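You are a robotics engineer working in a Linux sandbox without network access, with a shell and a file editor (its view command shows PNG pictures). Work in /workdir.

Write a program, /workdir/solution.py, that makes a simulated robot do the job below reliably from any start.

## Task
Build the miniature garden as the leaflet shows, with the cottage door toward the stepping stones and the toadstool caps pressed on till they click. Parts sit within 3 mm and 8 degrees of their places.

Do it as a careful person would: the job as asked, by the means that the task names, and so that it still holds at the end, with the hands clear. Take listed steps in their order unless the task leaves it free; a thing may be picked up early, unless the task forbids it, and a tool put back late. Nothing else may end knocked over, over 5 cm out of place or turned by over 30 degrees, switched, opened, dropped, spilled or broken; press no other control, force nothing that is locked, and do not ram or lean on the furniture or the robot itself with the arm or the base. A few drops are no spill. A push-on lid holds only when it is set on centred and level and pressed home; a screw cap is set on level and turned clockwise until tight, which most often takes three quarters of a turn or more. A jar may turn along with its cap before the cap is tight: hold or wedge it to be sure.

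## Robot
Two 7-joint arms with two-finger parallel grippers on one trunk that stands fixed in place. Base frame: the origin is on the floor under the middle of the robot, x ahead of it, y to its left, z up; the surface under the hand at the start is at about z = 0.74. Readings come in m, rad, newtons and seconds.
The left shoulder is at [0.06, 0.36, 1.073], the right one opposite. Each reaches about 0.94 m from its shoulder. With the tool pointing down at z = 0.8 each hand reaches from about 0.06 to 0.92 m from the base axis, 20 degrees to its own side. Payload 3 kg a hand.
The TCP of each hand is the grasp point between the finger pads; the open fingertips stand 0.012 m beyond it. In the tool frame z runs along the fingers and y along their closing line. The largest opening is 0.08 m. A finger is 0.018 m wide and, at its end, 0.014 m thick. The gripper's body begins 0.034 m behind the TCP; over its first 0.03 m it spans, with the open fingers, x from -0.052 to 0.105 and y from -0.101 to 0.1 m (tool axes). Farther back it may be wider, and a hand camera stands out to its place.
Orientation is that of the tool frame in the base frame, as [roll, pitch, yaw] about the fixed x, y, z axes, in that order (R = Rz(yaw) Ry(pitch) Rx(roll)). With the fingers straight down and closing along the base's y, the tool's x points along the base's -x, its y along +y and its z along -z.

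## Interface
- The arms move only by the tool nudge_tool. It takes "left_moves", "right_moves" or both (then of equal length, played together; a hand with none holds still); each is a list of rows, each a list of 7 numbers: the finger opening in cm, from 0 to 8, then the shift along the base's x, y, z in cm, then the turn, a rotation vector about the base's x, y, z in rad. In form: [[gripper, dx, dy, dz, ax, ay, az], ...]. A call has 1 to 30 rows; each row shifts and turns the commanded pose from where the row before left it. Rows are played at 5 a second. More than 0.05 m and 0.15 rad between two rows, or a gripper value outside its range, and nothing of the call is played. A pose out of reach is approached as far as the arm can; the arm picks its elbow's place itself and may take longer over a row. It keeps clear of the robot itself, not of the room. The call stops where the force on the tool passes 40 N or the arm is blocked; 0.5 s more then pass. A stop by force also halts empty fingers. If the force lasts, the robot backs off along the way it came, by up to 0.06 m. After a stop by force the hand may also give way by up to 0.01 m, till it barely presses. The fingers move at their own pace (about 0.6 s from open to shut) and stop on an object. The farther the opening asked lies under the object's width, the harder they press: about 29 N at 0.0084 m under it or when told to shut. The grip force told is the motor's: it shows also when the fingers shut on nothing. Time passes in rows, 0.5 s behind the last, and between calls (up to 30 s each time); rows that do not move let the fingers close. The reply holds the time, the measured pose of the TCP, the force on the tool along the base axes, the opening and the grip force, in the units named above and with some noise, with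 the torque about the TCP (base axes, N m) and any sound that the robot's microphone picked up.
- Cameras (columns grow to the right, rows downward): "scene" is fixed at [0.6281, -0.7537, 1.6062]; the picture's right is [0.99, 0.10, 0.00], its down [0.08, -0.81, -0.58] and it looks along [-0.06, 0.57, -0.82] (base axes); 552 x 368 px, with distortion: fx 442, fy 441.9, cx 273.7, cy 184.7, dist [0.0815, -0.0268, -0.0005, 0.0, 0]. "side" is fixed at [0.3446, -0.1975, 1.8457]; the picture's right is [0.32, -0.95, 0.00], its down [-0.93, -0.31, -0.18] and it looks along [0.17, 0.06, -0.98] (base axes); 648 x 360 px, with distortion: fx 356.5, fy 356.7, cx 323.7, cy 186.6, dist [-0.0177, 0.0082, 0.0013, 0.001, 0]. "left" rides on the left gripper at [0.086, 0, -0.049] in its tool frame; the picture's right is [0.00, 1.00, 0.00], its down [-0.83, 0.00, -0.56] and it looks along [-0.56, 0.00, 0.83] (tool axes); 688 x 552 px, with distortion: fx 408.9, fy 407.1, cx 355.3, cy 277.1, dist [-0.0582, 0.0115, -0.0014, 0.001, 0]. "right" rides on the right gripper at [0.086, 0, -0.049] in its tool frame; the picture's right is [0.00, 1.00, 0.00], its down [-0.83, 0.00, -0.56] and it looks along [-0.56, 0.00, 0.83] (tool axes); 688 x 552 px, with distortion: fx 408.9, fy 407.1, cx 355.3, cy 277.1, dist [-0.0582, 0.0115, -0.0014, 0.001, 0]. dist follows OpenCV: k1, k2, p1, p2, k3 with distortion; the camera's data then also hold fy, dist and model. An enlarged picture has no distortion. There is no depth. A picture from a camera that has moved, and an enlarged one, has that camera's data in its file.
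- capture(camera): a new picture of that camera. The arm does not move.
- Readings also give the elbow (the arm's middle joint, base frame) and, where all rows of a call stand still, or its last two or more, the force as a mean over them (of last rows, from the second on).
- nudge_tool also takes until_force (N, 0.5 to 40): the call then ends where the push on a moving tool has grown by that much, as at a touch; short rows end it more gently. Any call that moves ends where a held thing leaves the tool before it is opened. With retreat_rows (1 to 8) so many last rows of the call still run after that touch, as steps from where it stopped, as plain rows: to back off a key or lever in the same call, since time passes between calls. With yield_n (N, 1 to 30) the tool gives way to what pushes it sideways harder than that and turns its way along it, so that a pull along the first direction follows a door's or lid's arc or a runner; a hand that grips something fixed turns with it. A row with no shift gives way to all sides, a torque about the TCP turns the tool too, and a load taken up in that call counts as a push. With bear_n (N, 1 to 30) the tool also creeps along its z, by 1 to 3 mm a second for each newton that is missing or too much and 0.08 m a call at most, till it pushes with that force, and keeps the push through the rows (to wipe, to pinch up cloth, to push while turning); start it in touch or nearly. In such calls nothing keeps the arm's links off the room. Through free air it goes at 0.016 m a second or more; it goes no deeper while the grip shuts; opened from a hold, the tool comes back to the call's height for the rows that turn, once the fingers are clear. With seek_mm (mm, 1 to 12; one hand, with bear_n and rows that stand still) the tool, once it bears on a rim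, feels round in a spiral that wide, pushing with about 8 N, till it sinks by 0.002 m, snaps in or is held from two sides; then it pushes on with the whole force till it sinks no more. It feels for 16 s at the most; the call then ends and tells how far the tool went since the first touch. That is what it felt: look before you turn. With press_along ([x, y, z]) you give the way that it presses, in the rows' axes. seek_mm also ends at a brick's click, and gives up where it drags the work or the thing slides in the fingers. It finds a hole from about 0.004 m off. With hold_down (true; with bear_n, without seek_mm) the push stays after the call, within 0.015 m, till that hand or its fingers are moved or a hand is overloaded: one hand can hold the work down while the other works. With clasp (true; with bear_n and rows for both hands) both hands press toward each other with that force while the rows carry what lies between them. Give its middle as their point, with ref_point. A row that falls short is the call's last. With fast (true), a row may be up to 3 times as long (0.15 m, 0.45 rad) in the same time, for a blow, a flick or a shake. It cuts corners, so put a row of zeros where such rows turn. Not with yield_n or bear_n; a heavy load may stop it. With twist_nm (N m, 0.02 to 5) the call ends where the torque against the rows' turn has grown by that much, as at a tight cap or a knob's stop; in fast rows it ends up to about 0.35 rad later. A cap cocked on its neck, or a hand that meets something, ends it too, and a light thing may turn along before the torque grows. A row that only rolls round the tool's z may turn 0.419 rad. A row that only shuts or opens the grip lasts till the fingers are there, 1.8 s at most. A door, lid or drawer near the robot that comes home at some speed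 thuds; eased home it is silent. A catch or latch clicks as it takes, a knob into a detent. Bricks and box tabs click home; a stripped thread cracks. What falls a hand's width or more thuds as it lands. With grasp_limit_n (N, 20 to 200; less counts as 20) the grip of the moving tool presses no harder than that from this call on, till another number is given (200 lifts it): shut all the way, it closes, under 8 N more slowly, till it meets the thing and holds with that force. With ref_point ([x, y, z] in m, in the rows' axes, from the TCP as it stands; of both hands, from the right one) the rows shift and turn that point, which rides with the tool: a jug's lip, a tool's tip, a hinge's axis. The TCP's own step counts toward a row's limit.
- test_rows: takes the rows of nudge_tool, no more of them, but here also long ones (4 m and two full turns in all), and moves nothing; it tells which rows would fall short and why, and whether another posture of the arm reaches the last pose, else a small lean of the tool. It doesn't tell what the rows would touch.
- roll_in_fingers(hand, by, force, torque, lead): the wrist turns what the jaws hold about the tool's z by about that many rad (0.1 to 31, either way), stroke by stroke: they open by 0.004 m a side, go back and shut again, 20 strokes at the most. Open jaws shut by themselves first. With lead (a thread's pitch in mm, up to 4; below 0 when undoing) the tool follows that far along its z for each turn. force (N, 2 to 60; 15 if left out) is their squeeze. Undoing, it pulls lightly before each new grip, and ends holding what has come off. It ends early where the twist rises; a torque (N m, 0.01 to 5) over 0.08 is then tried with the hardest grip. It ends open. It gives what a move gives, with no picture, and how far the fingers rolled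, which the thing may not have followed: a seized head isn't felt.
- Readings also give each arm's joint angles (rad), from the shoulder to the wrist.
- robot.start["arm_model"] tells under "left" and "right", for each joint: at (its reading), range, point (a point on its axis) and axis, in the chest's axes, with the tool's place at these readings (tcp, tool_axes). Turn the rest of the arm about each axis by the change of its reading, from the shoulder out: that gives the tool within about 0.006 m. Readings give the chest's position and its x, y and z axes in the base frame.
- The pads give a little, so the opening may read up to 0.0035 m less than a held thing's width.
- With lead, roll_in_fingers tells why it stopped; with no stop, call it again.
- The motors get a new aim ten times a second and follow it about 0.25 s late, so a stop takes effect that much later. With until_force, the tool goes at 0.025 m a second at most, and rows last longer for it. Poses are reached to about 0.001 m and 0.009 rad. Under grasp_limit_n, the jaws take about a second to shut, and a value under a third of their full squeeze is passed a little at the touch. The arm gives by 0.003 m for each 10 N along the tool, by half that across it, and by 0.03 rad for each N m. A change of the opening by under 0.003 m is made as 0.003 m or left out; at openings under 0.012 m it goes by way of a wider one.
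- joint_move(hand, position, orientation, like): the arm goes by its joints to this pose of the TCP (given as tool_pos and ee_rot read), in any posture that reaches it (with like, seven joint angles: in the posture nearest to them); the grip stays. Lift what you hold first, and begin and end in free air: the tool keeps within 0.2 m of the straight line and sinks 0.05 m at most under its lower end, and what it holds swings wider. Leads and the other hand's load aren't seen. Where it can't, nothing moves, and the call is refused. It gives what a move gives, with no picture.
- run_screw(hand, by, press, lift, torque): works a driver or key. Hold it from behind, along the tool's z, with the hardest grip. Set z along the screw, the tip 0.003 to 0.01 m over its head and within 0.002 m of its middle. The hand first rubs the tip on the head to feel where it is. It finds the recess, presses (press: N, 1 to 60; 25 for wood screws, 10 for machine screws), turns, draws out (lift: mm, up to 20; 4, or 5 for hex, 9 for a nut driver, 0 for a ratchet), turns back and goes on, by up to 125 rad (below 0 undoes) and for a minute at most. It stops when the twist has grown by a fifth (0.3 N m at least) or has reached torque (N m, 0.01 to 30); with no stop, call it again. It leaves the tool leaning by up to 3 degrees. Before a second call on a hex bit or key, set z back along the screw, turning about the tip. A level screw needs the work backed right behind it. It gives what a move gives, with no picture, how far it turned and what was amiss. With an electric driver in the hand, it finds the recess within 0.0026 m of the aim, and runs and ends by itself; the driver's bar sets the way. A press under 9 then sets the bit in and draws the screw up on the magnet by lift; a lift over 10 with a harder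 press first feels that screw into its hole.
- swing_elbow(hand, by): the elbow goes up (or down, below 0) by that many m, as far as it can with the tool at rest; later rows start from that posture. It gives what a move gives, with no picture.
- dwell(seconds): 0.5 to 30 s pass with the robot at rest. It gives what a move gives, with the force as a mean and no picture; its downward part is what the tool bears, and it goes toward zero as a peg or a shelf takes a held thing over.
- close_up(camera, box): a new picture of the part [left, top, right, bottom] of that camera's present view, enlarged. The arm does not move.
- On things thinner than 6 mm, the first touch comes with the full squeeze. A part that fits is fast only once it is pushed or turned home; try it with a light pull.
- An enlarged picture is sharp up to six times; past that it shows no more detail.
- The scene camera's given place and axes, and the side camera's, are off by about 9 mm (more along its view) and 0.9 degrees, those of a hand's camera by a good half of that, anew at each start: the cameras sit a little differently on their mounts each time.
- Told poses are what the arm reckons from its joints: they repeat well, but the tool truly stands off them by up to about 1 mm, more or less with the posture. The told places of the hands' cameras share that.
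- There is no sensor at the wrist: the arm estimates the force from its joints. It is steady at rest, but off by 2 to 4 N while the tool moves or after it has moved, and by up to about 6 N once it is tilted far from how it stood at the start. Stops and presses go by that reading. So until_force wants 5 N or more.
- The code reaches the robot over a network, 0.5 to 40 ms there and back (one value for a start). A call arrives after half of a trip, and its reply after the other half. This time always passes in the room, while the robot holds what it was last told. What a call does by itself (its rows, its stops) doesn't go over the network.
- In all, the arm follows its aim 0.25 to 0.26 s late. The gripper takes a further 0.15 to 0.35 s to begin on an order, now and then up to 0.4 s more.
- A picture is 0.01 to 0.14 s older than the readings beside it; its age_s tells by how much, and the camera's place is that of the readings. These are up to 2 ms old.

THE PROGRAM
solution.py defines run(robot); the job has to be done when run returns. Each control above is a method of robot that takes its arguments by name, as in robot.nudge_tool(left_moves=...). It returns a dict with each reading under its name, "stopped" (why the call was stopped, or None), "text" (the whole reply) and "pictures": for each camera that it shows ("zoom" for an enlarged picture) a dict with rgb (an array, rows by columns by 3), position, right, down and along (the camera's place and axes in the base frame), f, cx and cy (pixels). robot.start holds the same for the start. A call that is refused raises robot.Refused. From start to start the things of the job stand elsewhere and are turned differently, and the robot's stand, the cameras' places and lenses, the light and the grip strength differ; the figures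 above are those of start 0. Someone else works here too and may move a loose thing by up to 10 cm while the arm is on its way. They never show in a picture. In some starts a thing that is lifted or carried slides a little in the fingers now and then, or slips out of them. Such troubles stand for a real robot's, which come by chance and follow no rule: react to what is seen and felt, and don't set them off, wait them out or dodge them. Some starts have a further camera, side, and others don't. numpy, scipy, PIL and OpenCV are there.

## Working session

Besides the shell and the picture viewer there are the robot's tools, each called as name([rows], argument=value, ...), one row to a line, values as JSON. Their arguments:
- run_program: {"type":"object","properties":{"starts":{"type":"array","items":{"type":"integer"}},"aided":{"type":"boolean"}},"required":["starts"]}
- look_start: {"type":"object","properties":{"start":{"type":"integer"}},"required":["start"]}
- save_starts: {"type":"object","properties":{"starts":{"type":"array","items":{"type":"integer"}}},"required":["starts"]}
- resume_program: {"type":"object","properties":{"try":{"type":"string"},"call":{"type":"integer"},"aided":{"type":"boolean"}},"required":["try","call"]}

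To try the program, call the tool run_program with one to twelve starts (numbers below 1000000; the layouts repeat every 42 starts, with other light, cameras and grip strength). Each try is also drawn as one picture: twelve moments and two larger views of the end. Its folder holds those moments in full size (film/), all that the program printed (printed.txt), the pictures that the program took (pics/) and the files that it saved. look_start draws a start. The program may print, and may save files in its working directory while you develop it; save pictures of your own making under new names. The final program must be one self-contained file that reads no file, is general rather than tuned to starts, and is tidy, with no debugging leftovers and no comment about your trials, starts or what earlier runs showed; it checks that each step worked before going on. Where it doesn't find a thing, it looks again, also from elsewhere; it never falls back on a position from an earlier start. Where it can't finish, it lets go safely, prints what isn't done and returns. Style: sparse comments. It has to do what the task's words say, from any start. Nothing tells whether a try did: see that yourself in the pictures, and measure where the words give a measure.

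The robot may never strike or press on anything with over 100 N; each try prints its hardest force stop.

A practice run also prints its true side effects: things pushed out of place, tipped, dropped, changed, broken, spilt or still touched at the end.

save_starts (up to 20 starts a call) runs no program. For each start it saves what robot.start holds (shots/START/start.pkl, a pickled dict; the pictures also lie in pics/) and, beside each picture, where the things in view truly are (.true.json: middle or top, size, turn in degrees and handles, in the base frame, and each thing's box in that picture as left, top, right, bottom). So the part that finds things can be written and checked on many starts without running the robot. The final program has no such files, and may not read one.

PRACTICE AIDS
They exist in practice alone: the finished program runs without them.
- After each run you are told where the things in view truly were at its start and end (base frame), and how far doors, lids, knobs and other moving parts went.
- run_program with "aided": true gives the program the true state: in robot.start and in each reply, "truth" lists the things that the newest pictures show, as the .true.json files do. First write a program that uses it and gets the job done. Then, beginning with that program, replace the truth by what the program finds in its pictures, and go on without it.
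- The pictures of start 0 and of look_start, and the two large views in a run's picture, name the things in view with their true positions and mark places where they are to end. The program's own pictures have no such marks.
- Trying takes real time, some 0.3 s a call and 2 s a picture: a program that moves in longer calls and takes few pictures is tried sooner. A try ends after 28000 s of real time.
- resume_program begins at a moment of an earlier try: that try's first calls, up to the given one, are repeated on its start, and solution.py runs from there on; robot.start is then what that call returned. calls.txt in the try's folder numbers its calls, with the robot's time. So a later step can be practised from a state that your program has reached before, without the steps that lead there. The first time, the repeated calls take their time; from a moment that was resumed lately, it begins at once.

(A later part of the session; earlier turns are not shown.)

run_program(starts=[41,34,23,85,36,83], aided=true)

```text
start 41: the program ran to its end; ended at 658 s after 358 calls; force stops 0; side effects: none; picture: runs/031_start41/film.png
truly, at the start (base frame, m): garden base middle [0.791, -0.091, 0.752], turned 84.0 degrees; cottage middle [0.548, -0.076, 0.766], turned 156.0 degrees; footbridge middle [0.874, -0.295, 0.758], turned -130.0 degrees; picket fence middle [0.644, -0.094, 0.758], turned -75.0 degrees; picket fence middle [0.601, -0.273, 0.758], turned 56.0 degrees; fir trunk middle [0.714, 0.179, 0.774], turned -86.0 degrees; toadstool stem middle [0.819, -0.358, 0.757], turned -67.0 degrees; toadstool stem middle [0.783, -0.43, 0.757], turned 2.0 degrees; lamp post middle [0.795, 0.228, 0.773], turned -100.0 degrees; cottage roof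 middle [0.639, 0.126, 0.755], turned 103.0 degrees; chimney middle [0.455, 0.031, 0.759], turned 176.0 degrees; lower fir tier middle [0.799, 0.316, 0.752], turned -91.0 degrees; fir top middle [0.607, 0.239, 0.761], turned 19.0 degrees; toadstool cap middle [0.898, -0.402, 0.749], turned 64.0 degrees; toadstool cap middle [0.756, -0.31, 0.749], turned 61.0 degrees; spout middle [0.66, 0.445, 0.754], turned -90.0 degrees
truly, at the end (base frame, m): garden base middle [0.791, -0.091, 0.752], turned 84.0 degrees; cottage middle [0.749, -0.107, 0.776], turned 84.0 degrees; footbridge middle [0.834, -0.061, 0.768], turned -96.0 degrees; picket fence middle [0.847, -0.186, 0.768], turned 84.0 degrees; picket fence middle [0.734, 0.007, 0.768], turned 84.0 degrees; fir trunk middle [0.737, -0.18, 0.784], turned -82.0 degrees; toadstool stem middle [0.796, -0.184, 0.767], turned 67.0 degrees; toadstool stem middle [0.775, -0.032, 0.767], turned 102.0 degrees; lamp post middle [0.821, 0.01, 0.783], turned -96.0 degrees; cottage roof middle [0.75, -0.107, 0.81], turned 84.0 degrees; chimney middle [0.75, -0.107, 0.829], turned 174.0 degrees; lower fir tier middle [0.737, -0.18, 0.792], turned -66.0 degrees; fir top middle [0.737, -0.181, 0.825], turned 5.0 degrees; toadstool cap middle [0.775, -0.032, 0.788], turned 108.0 degrees; toadstool cap middle [0.796, -0.184, 0.788], turned 80.0 degrees; smallest slate middle [0.645, 0.515, 0.745], turned -90.0 degrees
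The garden is built.
VERDICT ok 0 [1.35 0.   0.  ]
real time 1035 cpu 88

start 34: the program ran to its end; ended at 645 s after 352 calls; force stops 0; side effects: none; picture: runs/031_start34/film.png
truly, at the start (base frame, m): garden base middle [0.5, -0.281, 0.752], turned -1.0 degrees; cottage middle [0.724, 0.19, 0.766], turned 57.0 degrees; footbridge middle [0.905, -0.434, 0.758], turned 10.0 degrees; picket fence middle [0.514, -0.48, 0.758], turned 101.0 degrees; picket fence middle [0.807, -0.395, 0.758], turned 96.0 degrees; fir trunk middle [0.703, -0.037, 0.774], turned -55.0 degrees; toadstool stem middle [0.677, -0.144, 0.757], turned 169.0 degrees; toadstool stem middle [0.505, -0.077, 0.757], turned 66.0 degrees; lamp post middle [0.667, 0.171, 0.773], turned -96.0 degrees; cottage roof middle [0.567, 0.058, 0.755], turned 125.0 degrees; chimney middle [0.684, 0.113, 0.759], turned 71.0 degrees; lower fir tier middle [0.861, 0.206, 0.752], turned -154.0 degrees; fir top middle [0.597, 0.175, 0.761], turned 144.0 degrees; toadstool cap middle [0.779, -0.508, 0.749], turned 24.0 degrees; toadstool cap middle [0.684, -0.415, 0.749], turned -113.0 degrees; spout middle [0.61, 0.345, 0.754], turned -90.0 degrees
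truly, at the end (base frame, m): garden base middle [0.501, -0.281, 0.752], turned -1.0 degrees; cottage middle [0.481, -0.241, 0.776], turned -1.0 degrees; footbridge middle [0.535, -0.322, 0.768], turned 179.0 degrees; picket fence middle [0.593, -0.216, 0.768], turned 179.0 degrees; picket fence middle [0.412, -0.346, 0.768], turned 179.0 degrees; fir trunk middle [0.407, -0.235, 0.784], turned -76.0 degrees; toadstool stem middle [0.559, -0.26, 0.767], turned -79.0 degrees; toadstool stem middle [0.408, -0.294, 0.767], turned -7.0 degrees; lamp post middle [0.604, -0.303, 0.783], turned -91.0 degrees; cottage roof middle [0.481, -0.241, 0.81], turned -1.0 degrees; chimney middle [0.481, -0.242, 0.829], turned 89.0 degrees; lower fir tier middle [0.408, -0.234, 0.792], turned 178.0 degrees; fir top middle [0.407, -0.235, 0.825], turned -173.0 degrees; toadstool cap middle [0.559, -0.26, 0.788], turned 51.0 degrees; toadstool cap middle [0.408, -0.294, 0.788], turned -179.0 degrees; largest slate middle [0.59, 0.535, 0.745], turned -90.0 degrees
The garden is built.
VERDICT ok 0 [1.51 0.   0.  ]
real time 1036 cpu 105

start 23: the program ran to its end; ended at 763 s after 418 calls; force stops 0; side effects: none; picture: runs/031_start23/film.png
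truly, at the start (base frame, m): garden base middle [0.607, -0.014, 0.752], turned -84.0 degrees; cottage middle [0.75, 0.077, 0.766], turned -106.0 degrees; footbridge middle [0.703, -0.358, 0.758], turned 127.0 degrees; picket fence middle [0.544, -0.237, 0.758], turned -18.0 degrees; picket fence middle [0.46, -0.001, 0.758], turned 16.0 degrees; fir trunk middle [0.741, 0.179, 0.774], turned -68.0 degrees; toadstool stem middle [0.917, -0.266, 0.757], turned -9.0 degrees; toadstool stem middle [0.499, -0.339, 0.757], turned -48.0 degrees; lamp post middle [0.721, 0.301, 0.773], turned -99.0 degrees; cottage roof middle [0.564, 0.306, 0.755], turned -108.0 degrees; chimney middle [0.604, 0.217, 0.759], turned -2.0 degrees; lower fir tier middle [0.575, 0.433, 0.752], turned -161.0 degrees; fir top middle [0.684, 0.17, 0.761], turned 95.0 degrees; toadstool cap middle [0.445, -0.327, 0.749], turned -55.0 degrees; toadstool cap middle [0.751, -0.085, 0.749], turned -50.0 degrees; plant cup middle [0.635, 0.502, 0.773], turned -90.0 degrees
truly, at the end (base frame, m): garden base middle [0.607, -0.014, 0.752], turned -84.0 degrees; cottage middle [0.645, 0.009, 0.776], turned -84.0 degrees; footbridge middle [0.571, -0.053, 0.768], turned -84.0 degrees; picket fence middle [0.533, 0.066, 0.768], turned 96.0 degrees; picket fence middle [0.682, -0.099, 0.768], turned 96.0 degrees; fir trunk middle [0.643, 0.084, 0.784], turned -82.0 degrees; toadstool stem middle [0.584, 0.076, 0.767], turned -28.0 degrees; toadstool stem middle [0.635, -0.069, 0.767], turned -65.0 degrees; lamp post middle [0.598, -0.12, 0.783], turned -175.0 degrees; cottage roof middle [0.646, 0.009, 0.81], turned 96.0 degrees; chimney middle [0.645, 0.008, 0.829], turned -84.0 degrees; lower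 fir tier middle [0.644, 0.084, 0.792], turned 87.0 degrees; fir top middle [0.643, 0.083, 0.825], turned 116.0 degrees; toadstool cap middle [0.635, -0.069, 0.788], turned -55.0 degrees; toadstool cap middle [0.584, 0.076, 0.788], turned -110.0 degrees; plant cup middle [0.635, 0.502, 0.773], turned -90.0 degrees
Trying again: the right arm was stopped: stopped in row 7 (right hand): the held thing left the tool; the commanded pose is now the measured one.
The garden is built.
VERDICT ok 0 [2.09 0.   1.  ]
real time 1261 cpu 143

start 85: the program ran to its end; ended at 849 s after 444 calls; force stops 0; side effects: none; picture: runs/031_start85/film.png
truly, at the start (base frame, m): garden base middle [0.518, -0.123, 0.752], turned -8.0 degrees; cottage middle [0.542, 0.046, 0.766], turned -27.0 degrees; footbridge middle [0.763, -0.392, 0.758], turned 104.0 degrees; picket fence middle [0.678, -0.359, 0.758], turned -64.0 degrees; picket fence middle [0.583, -0.564, 0.758], turned -158.0 degrees; fir trunk middle [0.709, -0.003, 0.774], turned -112.0 degrees; toadstool stem middle [0.95, -0.371, 0.757], turned -146.0 degrees; toadstool stem middle [0.536, -0.366, 0.757], turned 120.0 degrees; lamp post middle [0.638, 0.09, 0.773], turned -78.0 degrees; cottage roof middle [0.452, 0.042, 0.755], turned -81.0 degrees; chimney middle [0.374, 0.122, 0.759], turned -167.0 degrees; lower fir tier middle [0.729, 0.224, 0.752], turned -41.0 degrees; fir top middle [0.629, 0.181, 0.761], turned 133.0 degrees; toadstool cap middle [0.466, -0.333, 0.749], turned -45.0 degrees; toadstool cap middle [0.647, -0.271, 0.749], turned -164.0 degrees; plant cup middle [0.635, 0.352, 0.773], turned -90.0 degrees
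truly, at the end (base frame, m): garden base middle [0.519, -0.123, 0.752], turned -8.0 degrees; cottage middle [0.504, -0.081, 0.776], turned -8.0 degrees; footbridge middle [0.548, -0.168, 0.768], turned 172.0 degrees; picket fence middle [0.422, -0.177, 0.768], turned -8.0 degrees; picket fence middle [0.619, -0.07, 0.768], turned 173.0 degrees; fir trunk middle [0.432, -0.066, 0.784], turned -123.0 degrees; toadstool stem middle [0.58, -0.109, 0.767], turned 3.0 degrees; toadstool stem middle [0.425, -0.125, 0.767], turned 166.0 degrees; lamp post middle [0.618, -0.157, 0.783], turned -98.0 degrees; cottage roof middle [0.505, -0.081, 0.81], turned -8.0 degrees; chimney middle [0.505, -0.08, 0.829], turned 172.0 degrees; lower fir tier middle [0.431, -0.066, 0.792], turned -98.0 degrees; fir top middle [0.431, -0.067, 0.825], turned 122.0 degrees; toadstool cap middle [0.58, -0.109, 0.788], turned -93.0 degrees; toadstool cap middle [0.425, -0.125, 0.788], turned -112.0 degrees; waterfall basin middle [0.605, 0.74, 0.768], turned -90.0 degrees
Trying again: the left arm was stopped: stopped in row 11 (left hand): the held thing left the tool; the commanded pose is now the measured one.
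Trying again: the left arm was stopped: stopped in row 6 (left hand): the held thing left the tool; the commanded pose is now the measured one.
The garden is built.
VERDICT ok 0 [2.02 0.   1.  ]
real time 1302 cpu 156

start 36: the program ran to its end; ended at 1410 s after 687 calls; force stops 0; side effects: none; picture: runs/031_start36/film.png
truly, at the start (base frame, m): garden base middle [0.564, -0.175, 0.752], turned -94.0 degrees; cottage middle [0.649, 0.085, 0.766], turned -164.0 degrees; footbridge middle [0.717, -0.33, 0.758], turned -9.0 degrees; picket fence middle [0.932, -0.431, 0.758], turned 2.0 degrees; picket fence middle [0.863, -0.468, 0.758], turned -105.0 degrees; fir trunk middle [0.728, -0.083, 0.774], turned -98.0 degrees; toadstool stem middle [0.63, -0.404, 0.757], turned -169.0 degrees; toadstool stem middle [0.7, -0.173, 0.757], turned -16.0 degrees; lamp post middle [0.626, 0.004, 0.773], turned -90.0 degrees; cottage roof middle [0.43, 0.158, 0.755], turned 76.0 degrees; chimney middle [0.513, 0.216, 0.759], turned -45.0 degrees; lower fir tier middle [0.785, 0.189, 0.752], turned -143.0 degrees; fir top middle [0.561, 0.049, 0.761], turned -59.0 degrees; toadstool cap middle [0.539, -0.379, 0.749], turned -170.0 degrees; toadstool cap middle [0.433, -0.409, 0.749], turned 130.0 degrees; largest slate middle [0.54, 0.485, 0.745], turned -90.0 degrees
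truly, at the end (base frame, m): garden base middle [0.564, -0.175, 0.752], turned -94.0 degrees; cottage middle [0.606, -0.158, 0.776], turned -94.0 degrees; footbridge middle [0.521, -0.207, 0.768], turned 86.0 degrees; picket fence middle [0.623, -0.272, 0.768], turned 85.0 degrees; picket fence middle [0.505, -0.082, 0.768], turned 86.0 degrees; fir trunk middle [0.616, -0.085, 0.784], turned -92.0 degrees; toadstool stem middle [0.556, -0.082, 0.767], turned -18.0 degrees; toadstool stem middle [0.582, -0.235, 0.767], turned -121.0 degrees; lamp post middle [0.536, -0.278, 0.783], turned -5.0 degrees; cottage roof middle [0.605, -0.158, 0.81], turned -94.0 degrees; chimney middle [0.605, -0.159, 0.829], turned -4.0 degrees; lower fir tier middle [0.617, -0.085, 0.792], turned -164.0 degrees; fir top middle [0.616, -0.085, 0.825], turned -44.0 degrees; toadstool cap middle [0.556, -0.082, 0.788], turned 171.0 degrees; toadstool cap middle [0.582, -0.235, 0.788], turned 175.0 degrees; middle slate middle [0.623, 0.5, 0.745], turned -90.0 degrees
Trying again: the right arm was stopped: stopped in row 7 (right hand): the held thing left the tool; the commanded pose is now the measured one.
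Trying again: the right arm was stopped: stopped in row 17 (right hand): the held thing left the tool; the commanded pose is now the measured one.
Trying again: the picket fence was not taken over.
Trying again: the picket fence was not taken over.
Trying again: the picket fence was not taken over.
Trying again: the picket fence has shifted in the hand.
Trying again: the picket fence was not taken over.
Trying again: the picket fence was not taken over.
Trying again: the picket fence has shifted in the hand.
Trying again: the left arm was stopped: stopped in row 19 (left hand): the held thing left the tool; the commanded pose is now the measured one.
The garden is built.
VERDICT ok 0 [1.68 0.   1.  ]
real time 2142 cpu 288

start 83: the program ran to its end; ended at 703 s after 370 calls; force stops 0; side effects: none; picture: runs/031_start83/film.png
truly, at the start (base frame, m): garden base middle [0.791, -0.091, 0.752], turned 84.0 degrees; cottage middle [0.548, -0.076, 0.766], turned 156.0 degrees; footbridge middle [0.874, -0.295, 0.758], turned -130.0 degrees; picket fence middle [0.644, -0.094, 0.758], turned -75.0 degrees; picket fence middle [0.601, -0.273, 0.758], turned 56.0 degrees; fir trunk middle [0.714, 0.179, 0.774], turned -86.0 degrees; toadstool stem middle [0.819, -0.358, 0.757], turned -67.0 degrees; toadstool stem middle [0.783, -0.43, 0.757], turned 2.0 degrees; lamp post middle [0.795, 0.228, 0.773], turned -100.0 degrees; cottage roof middle [0.639, 0.126, 0.755], turned 103.0 degrees; chimney middle [0.455, 0.031, 0.759], turned 176.0 degrees; lower fir tier middle [0.799, 0.316, 0.752], turned -91.0 degrees; fir top middle [0.607, 0.239, 0.761], turned 19.0 degrees; toadstool cap middle [0.898, -0.402, 0.749], turned 64.0 degrees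; toadstool cap middle [0.756, -0.31, 0.749], turned 61.0 degrees; spout middle [0.66, 0.445, 0.754], turned -90.0 degrees
truly, at the end (base frame, m): garden base middle [0.791, -0.091, 0.752], turned 84.0 degrees; cottage middle [0.749, -0.107, 0.776], turned 84.0 degrees; footbridge middle [0.834, -0.06, 0.768], turned -96.0 degrees; picket fence middle [0.848, -0.185, 0.768], turned 84.0 degrees; picket fence middle [0.735, 0.007, 0.768], turned 84.0 degrees; fir trunk middle [0.737, -0.18, 0.784], turned -127.0 degrees; toadstool stem middle [0.775, -0.032, 0.767], turned 21.0 degrees; toadstool stem middle [0.797, -0.184, 0.767], turned 141.0 degrees; lamp post middle [0.821, 0.01, 0.783], turned -96.0 degrees; cottage roof middle [0.75, -0.107, 0.81], turned 84.0 degrees; chimney middle [0.75, -0.107, 0.829], turned 174.0 degrees; lower fir tier middle [0.737, -0.181, 0.792], turned 145.0 degrees; fir top middle [0.736, -0.18, 0.825], turned -116.0 degrees; toadstool cap middle [0.775, -0.032, 0.788], turned 113.0 degrees; toadstool cap middle [0.797, -0.184, 0.788], turned 80.0 degrees; smallest slate middle [0.645, 0.515, 0.745], turned -90.0 degrees
The garden is built.
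VERDICT ok 0 [1.35 0.   0.  ]
real time 1068 cpu 99
```

```bash
cd /workdir; awk '/STEP 8/,/STEP 10/' runs/031_start36/notes.txt | grep -vE " (lawn|base|sighting|hover1|hover|stopped) " | cut -c1-175 | head -120
```

```text
201 STEP 8 picket fence
201 chosen inf None
207 refit picket fence [ 863.39 -467.9   739.93] [ 0.22 -0.07  0.26] [ 0.  0. -0.] 0.92
211 refit picket fence [ 931.54 -431.2   740.08] [-0.07 -0.39  0.03] [-0.    0.   -0.28] 0.91
211 chosen inf None
211 pinch 2.03 ('right', np.float64(14.498965187045542), np.float64(24.498965187045542), np.float64(2.0349999313956717), array([-14.9 , -27.07,  32.71, -48.02, -87.24, 105.4 ]
214 refit picket fence [ 863.57 -468.37  740.03] [ 0.18 -0.47  0.1 ] [ 0.   -0.   -0.05] 0.95
217 grip 11.0 14.5 [-0.8  1.4  4.2] [ 0.43 -0.02  1.05]
217 lift 0 [ 731.87 -464.85  826.5 ]
219 stage 0.28 [510.  10. 740.] 0.0
224 down [ 0.14  0.52 -0.16] [-1.7 -2.7  1.1] 
234 STEP 8 picket fence
234 chosen 8.16 ('right', array([508.18,   9.29, 739.39]), (4, 19, 40, 19, 90))
236 refit picket fence [508.3    8.96 739.64] [ 0.11 -0.33  0.25] [-0.   -0.   -0.02] 0.95
239 grip 3.5 4 [-0.5 -1.7  0.4] [0.11 0.22 1.  ]
239 lift 1 False
266 refit fir top [616.13 -85.31 803.76] [-0.63 -0.32  0.85] [-0.02  0.16  0.19] 0.89
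266 refit chimney [ 604.99 -158.61  808.91] [-0.14  0.01 -0.04] [-0.22 -0.34 -0.15] 0.83
266 refit footbridge [ 520.88 -206.98  749.87] [0.11 0.02 0.33] [-0.05  0.08  0.03] 0.73
266 refit lamp post [ 536.14 -277.81  749.25] [ 0.54 -0.13 -0.54] [ 0.03  0.09 -0.07] 0.94
266 STEP 8 picket fence
266 chosen 8.39 ('right', array([515.88,  20.99, 739.67]), (54, 25, 0, 0, 0))
268 refit picket fence [516.23  20.7  739.9 ] [ 0.34 -0.28  0.23] [ 0.    0.   -0.15] 0.94
271 grip 53.4 54 [-0.1 -0.6  0.1] [ 0.65 -0.13  0.26]
271 lift 1 False
273 held [ 0.37 -0.    0.32] [-0.03  0.29 -0.34] tilt 0.2 0.96
276 held [-0.29  0.44 -0.24] [-0.06 -0.37  0.11] tilt 0.48 0.95
279 down [0.48 0.03 6.33] [-0.3 -1.5  1.7] 
282 held [ 0.01 -0.2   0.03] [0.05 0.05 0.07] tilt 0.15 0.94
285 down [0.11 0.23 0.08] [-0.6 -0.3  1.8] 
290 refit picket fence [504.78 -82.16 749.94] [0.11 0.15 0.13] [ 0.    0.02 -0.01] 0.97
290 STEP 9 picket fence
290 chosen inf None
294 refit picket fence [ 932.47 -430.7   739.11] [ 0.93  0.5  -0.96] [-0.   -0.   -0.18] 0.91
294 chosen inf None
294 pinch 8.31 ('right', np.float64(17.677962355735872), np.float64(27.677962355735872), np.float64(7.276716735520055), array([  0.,   0.,  35.,   0.,   0., 135.]))
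297 refit picket fence [ 932.06 -431.54  739.49] [-0.41 -0.84  0.38] [0.   0.   0.13] 0.94
300 grip 3.2 17.68 [0.1 0.4 2.3] [-0.53 -0.38 -0.63]
300 lift 0 [ 745.18 -489.57  841.28]
302 stage 0.16 [540.  40. 740.] 0.0
332 refit fir top [616.09 -85.35 803.87] [-0.08  0.02  0.02] [ 0.13 -0.13  0.06] 0.89
332 refit chimney [ 604.94 -158.57  809.01] [-0.07  0.1   0.02] [0.07 0.05 0.01] 0.82
332 refit footbridge [ 520.87 -206.69  750.1 ] [-0.02  0.32  0.16] [-0.09  0.01 -0.02] 0.7
332 refit lamp post [ 536.27 -277.67  749.42] [0.14 0.17 0.09] [-0.   -0.12 -0.24] 0.92
332 refit picket fence [504.42 -82.37 750.26] [-0.15  0.06  0.23] [-0.08  0.18  0.04] 0.85
332 STEP 9 picket fence
332 chosen inf None
336 refit picket fence [ 723.85 -364.29  746.2 ] [ 0.28  0.39 -0.31] [0.24 0.16 0.21] 0.93
336 chosen 18.35 ('right', array([ 723.85, -364.29,  746.2 ]), (54, 20, -110, 0, 0))
337 swing [-0.62  0.93  0.79  1.57 -0.74  1.17 -3.07] [ 0.    0.72 -0.    1.61 -0.07  1.   -3.43]
340 refit picket fence [ 724.07 -365.03  746.17] [ 0.22 -0.74 -0.03] [-0.38  0.49 -0.08] 0.92
343 grip 52.8 54 [-0.3 -1.9  1.6] [-0.99 -0.15 -0.42]
343 lift 1 False
345 held [ 3.35 -1.19 -3.79] [ 0.02  9.75 -0.15] tilt 108.35 0.89
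345 hand over [560.   0. 940.] (4, 19, 0, 0, 90) [-0.41  0.87 -0.29] [-0.41 -0.87 -0.29]
348 held [ 2.54 -1.46  1.51] [-0.25  1.97 -0.04] tilt 74.2 0.86
352 taken 11.4 4 [ 4.8 -0.1  1.8] [ 0.14  0.55  0.16  1.89  1.24  1.39 -2.97] [-0.12  0.65  0.53  1.81  1.05  1.24 -1.26]
353 MISHAP the picket fence was not taken over
355 STEP 9 picket fence
357 held [-0.91  1.09 -0.65] [-0.07  0.95 -0.02] tilt 74.56 0.84
357 hand over [640.   0. 940.] (4, 19, 0, 0, 90) [-0.39  0.88 -0.27] [-0.39 -0.88 -0.27]
362 held [ 0.03 -0.07  0.25] [ 0.02 -0.12  0.03] tilt 74.13 0.84
366 taken 11.0 4 [ 2.5 -1.4  0.8] [ 0.07  0.76  0.23  1.54  1.11  1.44 -2.81] [-0.07  0.84  0.49  1.48  0.96  1.3  -1.14]
367 MISHAP the picket fence was not taken over
369 STEP 9 picket fence
370 held [-0.36 -0.05 -0.12] [0.02 0.3  0.08] tilt 74.39 0.86
370 hand over [640.   0. 940.] (4, 19, 0, 0, 90) [-0.39  0.88 -0.27] [-0.39 -0.88 -0.27]
374 held [ 0.28 -1.26 -0.12] [0.04 0.09 0.03] tilt 74.48 0.87
378 taken 10.9 4 [ 3.9 -0.5 -0.2] [ 0.07  0.77  0.22  1.53  1.12  1.44 -2.82] [-0.07  0.84  0.49  1.47  0.96  1.3  -1.13]
379 MISHAP the picket fence was not taken over
381 STEP 9 picket fence
382 held [-0.94  0.92 -0.1 ] [-0.   -0.   -0.03] tilt 73.91 0.88
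382 stage 58.14 [510.    70.   749.11] 92.0
385 swing [ 0.23  0.67  0.48  1.96  0.47  0.58 -1.89] [ 0.67  0.61  0.02  1.92  0.86  0.72 -2.12]
390 down [ 0.85  0.48 -3.09] [-1.1 -0.7  0. ] thud
400 STEP 9 picket fence
400 chosen inf None
405 refit picket fence [504.6   75.41 746.52] [0.23 0.27 0.2 ] [-1.39 -0.75 -0.17] 0.87
405 chosen 17.6 ('right', array([504.6 ,  75.41, 746.52]), (54, 20, -110, 0, 0))
408 refit picket fence [504.49  74.92 746.35] [-0.11 -0.49 -0.17] [0.29 0.24 0.06] 0.89
411 grip 52.8 54 [-0.1 -0.9  1.2] [ 0.34 -0.07  0.01]
411 lift 1 False
413 held [-0.13  0.34 -1.06] [-0.04  3.78  0.2 ] tilt 102.31 0.87
413 hand over [560.   0. 940.] (4, 26, 0, 0, 90) [-0.45  0.84 -0.31] [-0.45 -0.84 -0.31]
415 held [ 3.84 -1.62 -2.47] [-0.2   6.46 -0.08] tilt 75.09 0.9
415 MISHAP the picket fence has shifted in the hand
416 STEP 9 picket fence
417 held [ 0.24 -0.12 -0.24] [-0.02  0.69 -0.15] tilt 75.34 0.88
417 hand over [640.   0. 940.] (4, 19, 0, 0, 90) [-0.4   0.87 -0.28] [-0.4  -0.87 -0.28]
419 held [ 0.27  0.06 -0.3 ] [ 0.06  0.12 -0.  ] tilt 73.61 0.9
423 taken 11.2 4 [ 4.2 -0.5  1.8] [ 0.14  0.76  0.14  1.52  1.15  1.47 -2.82] [ 0.3   0.79 -0.03  1.44  1.27  1.52 -1.23]
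424 MISHAP the picket fence was not taken over
426 STEP 9 picket fence
427 held [ 0.19 -1.2   0.54] [ 0.05 -0.8   0.11] tilt 73.33 0.88
427 stage 57.66 [510.    70.   746.29] 92.0
433 down [-0.08  0.48  0.1 ] [ 0.2 -1.6  3.3] thud
443 STEP 9 picket fence
443 chosen inf None
448 refit picket fence [502.84  74.32 746.61] [-0.06  0.19  0.81] [-1.98 -1.93 -0.8 ] 0.81
448 chosen 17.5 ('left', array([502.84,  74.32, 746.61]), (54, 20, -110, 0, 0))
451 refit picket fence [503.02  74.11 746.62] [ 0.18 -0.21  0.01] [0.8  1.71 0.65] 0.9
454 grip 52.7 54 [-0.2 -4.   0.6] [-0.63  0.58  0.63]
454 lift 1 False
456 held [ 2.66 -1.06 -3.16] [0.1  9.32 0.02] tilt 109.23 0.86
456 hand over [640.   0. 940.] (4, 19, 0, 0, 90) [-0.32 -0.86 -0.39] [-0.32  0.86 -0.39]
459 held [ 1.58 -0.91 -1.85] [-0.01  5.27  0.07] tilt 70.93 0.9
460 swing [ 2.41 -1.11 -1.96  1.74  0.3   0.96  0.47] [0.14 0.63 0.02 1.66 1.22 1.44 0.04]
464 taken 11.0 4 [ 2.7 -1.1  3.9] [ 2.65 -0.94 -2.17  1.73  0.64  0.93  0.28] [-0.11  0.78  0.56  1.57  0.9   1.15 -1.35]
465 MISHAP the picket fence was not taken over
467 STEP 9 picket fence
468 held [-0.53  0.1  -0.09] [0.03 0.05 0.18] tilt 71.07 0.86
468 stage 58.23 [540.    40.   746.98] 96.0
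470 swing [ 0.05  0.61  0.46  2.04  0.38  0.67 -2.06] [ 0.49  0.56  0.01  2.01  0.73  0.79 -2.27]
475 down [ 0.39  0.04 -0.03] [ 2.3 -2.6  1.7] 
485 STEP 9 picket fence
485 chosen inf None
489 refit picket fence [537.25  32.84 746.71] [-0.2  -0.01  0.78] [1.16 0.14 0.07] 0.9
489 chosen 17.54 ('left', array([537.25,  32.84, 746.71]), (54, 20, -110, 0, 0))
491 refit picket fence [537.35  32.91 746.53] [ 0.1   0.07 -0.18] [-0.33 -0.06 -0.06] 0.9
494 grip 52.8 54 [-0.5 -1.1  1.3] [ 0.05  0.13 -0.11]
```

```bash
cd /workdir; wc -l src/*.py; awk '/STEP 8/,/STEP 10/' runs/031_start36/notes.txt | head -150
```

```text
   146 src/a_geom.py
   178 src/b_kit.py
   236 src/c_view.py
   317 src/d_arm.py
   254 src/e_plan.py
   271 src/f_find.py
   199 src/g_world.py
   640 src/h_job.py
  2241 total
201 STEP 8 picket fence
201 chosen inf None
207 refit picket fence [ 863.39 -467.9   739.93] [ 0.22 -0.07  0.26] [ 0.  0. -0.] 0.92
211 refit picket fence [ 931.54 -431.2   740.08] [-0.07 -0.39  0.03] [-0.    0.   -0.28] 0.91
211 chosen inf None
211 pinch 2.03 ('right', np.float64(14.498965187045542), np.float64(24.498965187045542), np.float64(2.0349999313956717), array([-14.9 , -27.07,  32.71, -48.02, -87.24, 105.4 ]))
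214 refit picket fence [ 863.57 -468.37  740.03] [ 0.18 -0.47  0.1 ] [ 0.   -0.   -0.05] 0.95
217 grip 11.0 14.5 [-0.8  1.4  4.2] [ 0.43 -0.02  1.05]
217 lift 0 [ 731.87 -464.85  826.5 ]
219 stage 0.28 [510.  10. 740.] 0.0
222 hover1 [ 0.96  0.85 26.53] [ 0.6 -1.2  0.8]
223 hover [-0.14  0.35 26.83] [ 1.1 -1.6  0.3]
224 stopped stopped in row 17 (right hand): the force on the tool changed by as much as was asked; the commanded pose now lies on the row's line, as far along as the tool got [-1.7 -2.7  1.1] 11.0
224 down [ 0.14  0.52 -0.16] [-1.7 -2.7  1.1] 
234 lawn [ 564. -173.  740.] -95.0 0.42
234 lawn [591. -11. 740.] 70.0 0.26
234 lawn [ 561. -173.  740.] -95.0 0.53
234 sighting picket fence [508.18   9.29 739.39] 57.51 0.0 1.49
234 STEP 8 picket fence
234 chosen 8.16 ('right', array([508.18,   9.29, 739.39]), (4, 19, 40, 19, 90))
236 refit picket fence [508.3    8.96 739.64] [ 0.11 -0.33  0.25] [-0.   -0.   -0.02] 0.95
239 grip 3.5 4 [-0.5 -1.7  0.4] [0.11 0.22 1.  ]
239 lift 1 False
240 stopped stopped in row 7 (right hand): the held thing left the tool; the commanded pose is now the measured one [-0.7 -2.3  2. ] 0.0
240 MISHAP the right arm was stopped: stopped in row 7 (right hand): the held thing left the tool; the commanded pose is now the measured one
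248 lawn [ 564. -173.  740.] -95.0 0.38
248 lawn [588. -11. 740.] 65.0 0.25
248 lawn [ 561. -176.  740.] -95.0 0.49
248 sighting picket fence [515.88  20.99 739.67] 58.0 0.0 1.51
266 lawn [ 564. -176.  740.] -95.0 0.67
266 base [-0.26 -0.09 -0.08] -0.0 0.72
266 base [ 0.01  0.17 -0.22] -0.01 0.79
266 base [-0.09 -0.09  0.06] 0.01 0.74
266 base [ 0.4  -0.28 -0.26] -0.03 0.75
266 refit fir top [616.13 -85.31 803.76] [-0.63 -0.32  0.85] [-0.02  0.16  0.19] 0.89
266 refit chimney [ 604.99 -158.61  808.91] [-0.14  0.01 -0.04] [-0.22 -0.34 -0.15] 0.83
266 refit footbridge [ 520.88 -206.98  749.87] [0.11 0.02 0.33] [-0.05  0.08  0.03] 0.73
266 refit lamp post [ 536.14 -277.81  749.25] [ 0.54 -0.13 -0.54] [ 0.03  0.09 -0.07] 0.94
266 STEP 8 picket fence
266 chosen 8.39 ('right', array([515.88,  20.99, 739.67]), (54, 25, 0, 0, 0))
268 refit picket fence [516.23  20.7  739.9 ] [ 0.34 -0.28  0.23] [ 0.    0.   -0.15] 0.94
271 grip 53.4 54 [-0.1 -0.6  0.1] [ 0.65 -0.13  0.26]
271 lift 1 False
273 held [ 0.37 -0.    0.32] [-0.03  0.29 -0.34] tilt 0.2 0.96
275 base [ 0.49  0.24 -0.03] -0.04 0.83
276 held [-0.29  0.44 -0.24] [-0.06 -0.37  0.11] tilt 0.48 0.95
277 hover1 [-0.42  0.43 10.03] [-0.9 -1.3  0.6]
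278 hover [ 0.98 -0.17 10.13] [-1.4 -0.1  0.3]
279 stopped stopped in row 5 (right hand): the force on the tool changed by as much as was asked; the commanded pose now lies on the row's line, as far along as the tool got [-0.3 -1.5  1.7] 53.4
279 down [0.48 0.03 6.33] [-0.3 -1.5  1.7] 
281 base [-0.25 -0.    0.03] 0.0 0.84
282 held [ 0.01 -0.2   0.03] [0.05 0.05 0.07] tilt 0.15 0.94
283 hover1 [-0.09 -0.27  9.78] [-1.  -0.3  0.8]
284 hover [ 0.01 -0.27  9.78] [-0.7 -0.2  0.8]
285 stopped stopped in row 8 (right hand): the force on the tool changed by as much as was asked; the commanded pose now lies on the row's line, as far along as the tool got [-0.6 -0.3  1.8] 53.4
285 down [0.11 0.23 0.08] [-0.6 -0.3  1.8] 
290 refit picket fence [504.78 -82.16 749.94] [0.11 0.15 0.13] [ 0.    0.02 -0.01] 0.97
290 STEP 9 picket fence
290 chosen inf None
294 refit picket fence [ 932.47 -430.7   739.11] [ 0.93  0.5  -0.96] [-0.   -0.   -0.18] 0.91
294 chosen inf None
294 pinch 8.31 ('right', np.float64(17.677962355735872), np.float64(27.677962355735872), np.float64(7.276716735520055), array([  0.,   0.,  35.,   0.,   0., 135.]))
297 refit picket fence [ 932.06 -431.54  739.49] [-0.41 -0.84  0.38] [0.   0.   0.13] 0.94
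300 grip 3.2 17.68 [0.1 0.4 2.3] [-0.53 -0.38 -0.63]
300 lift 0 [ 745.18 -489.57  841.28]
302 stage 0.16 [540.  40. 740.] 0.0
303 stopped stopped in row 17 (right hand): the held thing left the tool; the commanded pose is now the measured one [-0.1 -0.9  2. ] 0.0
303 MISHAP the right arm was stopped: stopped in row 17 (right hand): the held thing left the tool; the commanded pose is now the measured one
311 lawn [ 564. -176.  740.] -95.0 0.35
311 lawn [ 564. -176.  740.] -95.0 0.5
311 lawn [ 669. -320.  740.] -35.0 0.24
311 sighting picket fence [ 723.57 -364.68  746.51] -71.13 98.63 1.57
332 lawn [ 564. -176.  740.] -95.0 0.67
332 base [-0.16 -0.24  0.09] 0.03 0.69
332 base [-0.01  0.22 -0.12] -0.03 0.76
332 base [-0.09 -0.07 -0.06] 0.03 0.65
332 base [ 0.31 -0.34 -0.08] -0.01 0.73
332 refit fir top [616.09 -85.35 803.87] [-0.08  0.02  0.02] [ 0.13 -0.13  0.06] 0.89
332 refit chimney [ 604.94 -158.57  809.01] [-0.07  0.1   0.02] [0.07 0.05 0.01] 0.82
332 refit footbridge [ 520.87 -206.69  750.1 ] [-0.02  0.32  0.16] [-0.09  0.01 -0.02] 0.7
332 refit lamp post [ 536.27 -277.67  749.42] [0.14 0.17 0.09] [-0.   -0.12 -0.24] 0.92
332 refit picket fence [504.42 -82.37 750.26] [-0.15  0.06  0.23] [-0.08  0.18  0.04] 0.85
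332 STEP 9 picket fence
332 chosen inf None
336 refit picket fence [ 723.85 -364.29  746.2 ] [ 0.28  0.39 -0.31] [0.24 0.16 0.21] 0.93
336 chosen 18.35 ('right', array([ 723.85, -364.29,  746.2 ]), (54, 20, -110, 0, 0))
337 swing [-0.62  0.93  0.79  1.57 -0.74  1.17 -3.07] [ 0.    0.72 -0.    1.61 -0.07  1.   -3.43]
340 refit picket fence [ 724.07 -365.03  746.17] [ 0.22 -0.74 -0.03] [-0.38  0.49 -0.08] 0.92
343 grip 52.8 54 [-0.3 -1.9  1.6] [-0.99 -0.15 -0.42]
343 lift 1 False
345 held [ 3.35 -1.19 -3.79] [ 0.02  9.75 -0.15] tilt 108.35 0.89
345 hand over [560.   0. 940.] (4, 19, 0, 0, 90) [-0.41  0.87 -0.29] [-0.41 -0.87 -0.29]
348 held [ 2.54 -1.46  1.51] [-0.25  1.97 -0.04] tilt 74.2 0.86
352 taken 11.4 4 [ 4.8 -0.1  1.8] [ 0.14  0.55  0.16  1.89  1.24  1.39 -2.97] [-0.12  0.65  0.53  1.81  1.05  1.24 -1.26]
353 MISHAP the picket fence was not taken over
355 STEP 9 picket fence
357 held [-0.91  1.09 -0.65] [-0.07  0.95 -0.02] tilt 74.56 0.84
357 hand over [640.   0. 940.] (4, 19, 0, 0, 90) [-0.39  0.88 -0.27] [-0.39 -0.88 -0.27]
362 held [ 0.03 -0.07  0.25] [ 0.02 -0.12  0.03] tilt 74.13 0.84
366 taken 11.0 4 [ 2.5 -1.4  0.8] [ 0.07  0.76  0.23  1.54  1.11  1.44 -2.81] [-0.07  0.84  0.49  1.48  0.96  1.3  -1.14]
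367 MISHAP the picket fence was not taken over
369 STEP 9 picket fence
370 held [-0.36 -0.05 -0.12] [0.02 0.3  0.08] tilt 74.39 0.86
370 hand over [640.   0. 940.] (4, 19, 0, 0, 90) [-0.39  0.88 -0.27] [-0.39 -0.88 -0.27]
374 held [ 0.28 -1.26 -0.12] [0.04 0.09 0.03] tilt 74.48 0.87
378 taken 10.9 4 [ 3.9 -0.5 -0.2] [ 0.07  0.77  0.22  1.53  1.12  1.44 -2.82] [-0.07  0.84  0.49  1.47  0.96  1.3  -1.13]
379 MISHAP the picket fence was not taken over
381 STEP 9 picket fence
382 held [-0.94  0.92 -0.1 ] [-0.   -0.   -0.03] tilt 73.91 0.88
382 stage 58.14 [510.    70.   749.11] 92.0
385 swing [ 0.23  0.67  0.48  1.96  0.47  0.58 -1.89] [ 0.67  0.61  0.02  1.92  0.86  0.72 -2.12]
388 hover1 [-0.22 -0.3  26.43] [-0.9 -1.4  0.4]
389 hover [-0.21 -0.32 26.35] [-0.9 -1.3  0.1]
390 stopped stopped in row 20 (right hand): the force on the tool changed by as much as was asked; the commanded pose now lies on the row's line, as far along as the tool got [-1.1 -0.7  0. ] 52.6
390 down [ 0.85  0.48 -3.09] [-1.1 -0.7  0. ] thud
400 lawn [591. -14. 740.] 65.0 0.25
400 lawn [603. 388. 740.] 70.0 0.22
400 lawn [ 564. -173.  740.] -95.0 0.33
400 sighting picket fence [504.37  75.14 746.32] -149.59 96.8 1.55
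400 STEP 9 picket fence
400 chosen inf None
405 refit picket fence [504.6   75.41 746.52] [0.23 0.27 0.2 ] [-1.39 -0.75 -0.17] 0.87
405 chosen 17.6 ('right', array([504.6 ,  75.41, 746.52]), (54, 20, -110, 0, 0))
408 refit picket fence [504.49  74.92 746.35] [-0.11 -0.49 -0.17] [0.29 0.24 0.06] 0.89
411 grip 52.8 54 [-0.1 -0.9  1.2] [ 0.34 -0.07  0.01]
411 lift 1 False
413 held [-0.13  0.34 -1.06] [-0.04  3.78  0.2 ] tilt 102.31 0.87
413 hand over [560.   0. 940.] (4, 26, 0, 0, 90) [-0.45  0.84 -0.31] [-0.45 -0.84 -0.31]
415 held [ 3.84 -1.62 -2.47] [-0.2   6.46 -0.08] tilt 75.09 0.9
415 MISHAP the picket fence has shifted in the hand
416 STEP 9 picket fence
417 held [ 0.24 -0.12 -0.24] [-0.02  0.69 -0.15] tilt 75.34 0.88
417 hand over [640.   0. 940.] (4, 19, 0, 0, 90) [-0.4   0.87 -0.28] [-0.4  -0.87 -0.28]
419 held [ 0.27  0.06 -0.3 ] [ 0.06  0.12 -0.  ] tilt 73.61 0.9
423 taken 11.2 4 [ 4.2 -0.5  1.8] [ 0.14  0.76  0.14  1.52  1.15  1.47 -2.82] [ 0.3   0.79 -0.03  1.44  1.27  1.52 -1.23]
424 MISHAP the picket fence was not taken over
426 STEP 9 picket fence
427 held [ 0.19 -1.2   0.54] [ 0.05 -0.8   0.11] tilt 73.33 0.88
427 stage 57.66 [510.    70.   746.29] 92.0
431 hover1 [-0.03 -1.07 26.29] [-1.3 -0.4  1.5]
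432 hover [-0.33  0.23 26.59] [-0.9 -1.   0.8]
433 stopped stopped in row 18 (right hand): the force on the tool changed by as much as was asked; the commanded pose now lies on the row's line, as far along as the tool got [ 0.2 -1.6  3.3] 52.8
433 down [-0.08  0.48  0.1 ] [ 0.2 -1.6  3.3] thud
443 lawn [591. -14. 740.] 65.0 0.25
443 lawn [600. 391. 740.] 70.0 0.23
443 lawn [ 564. -173.  740.] -95.0 0.32
443 sighting picket fence [502.9   74.12 745.79] -135.09 97.04 1.55
443 STEP 9 picket fence
443 chosen inf None
448 refit picket fence [502.84  74.32 746.61] [-0.06  0.19  0.81] [-1.98 -1.93 -0.8 ] 0.81
```

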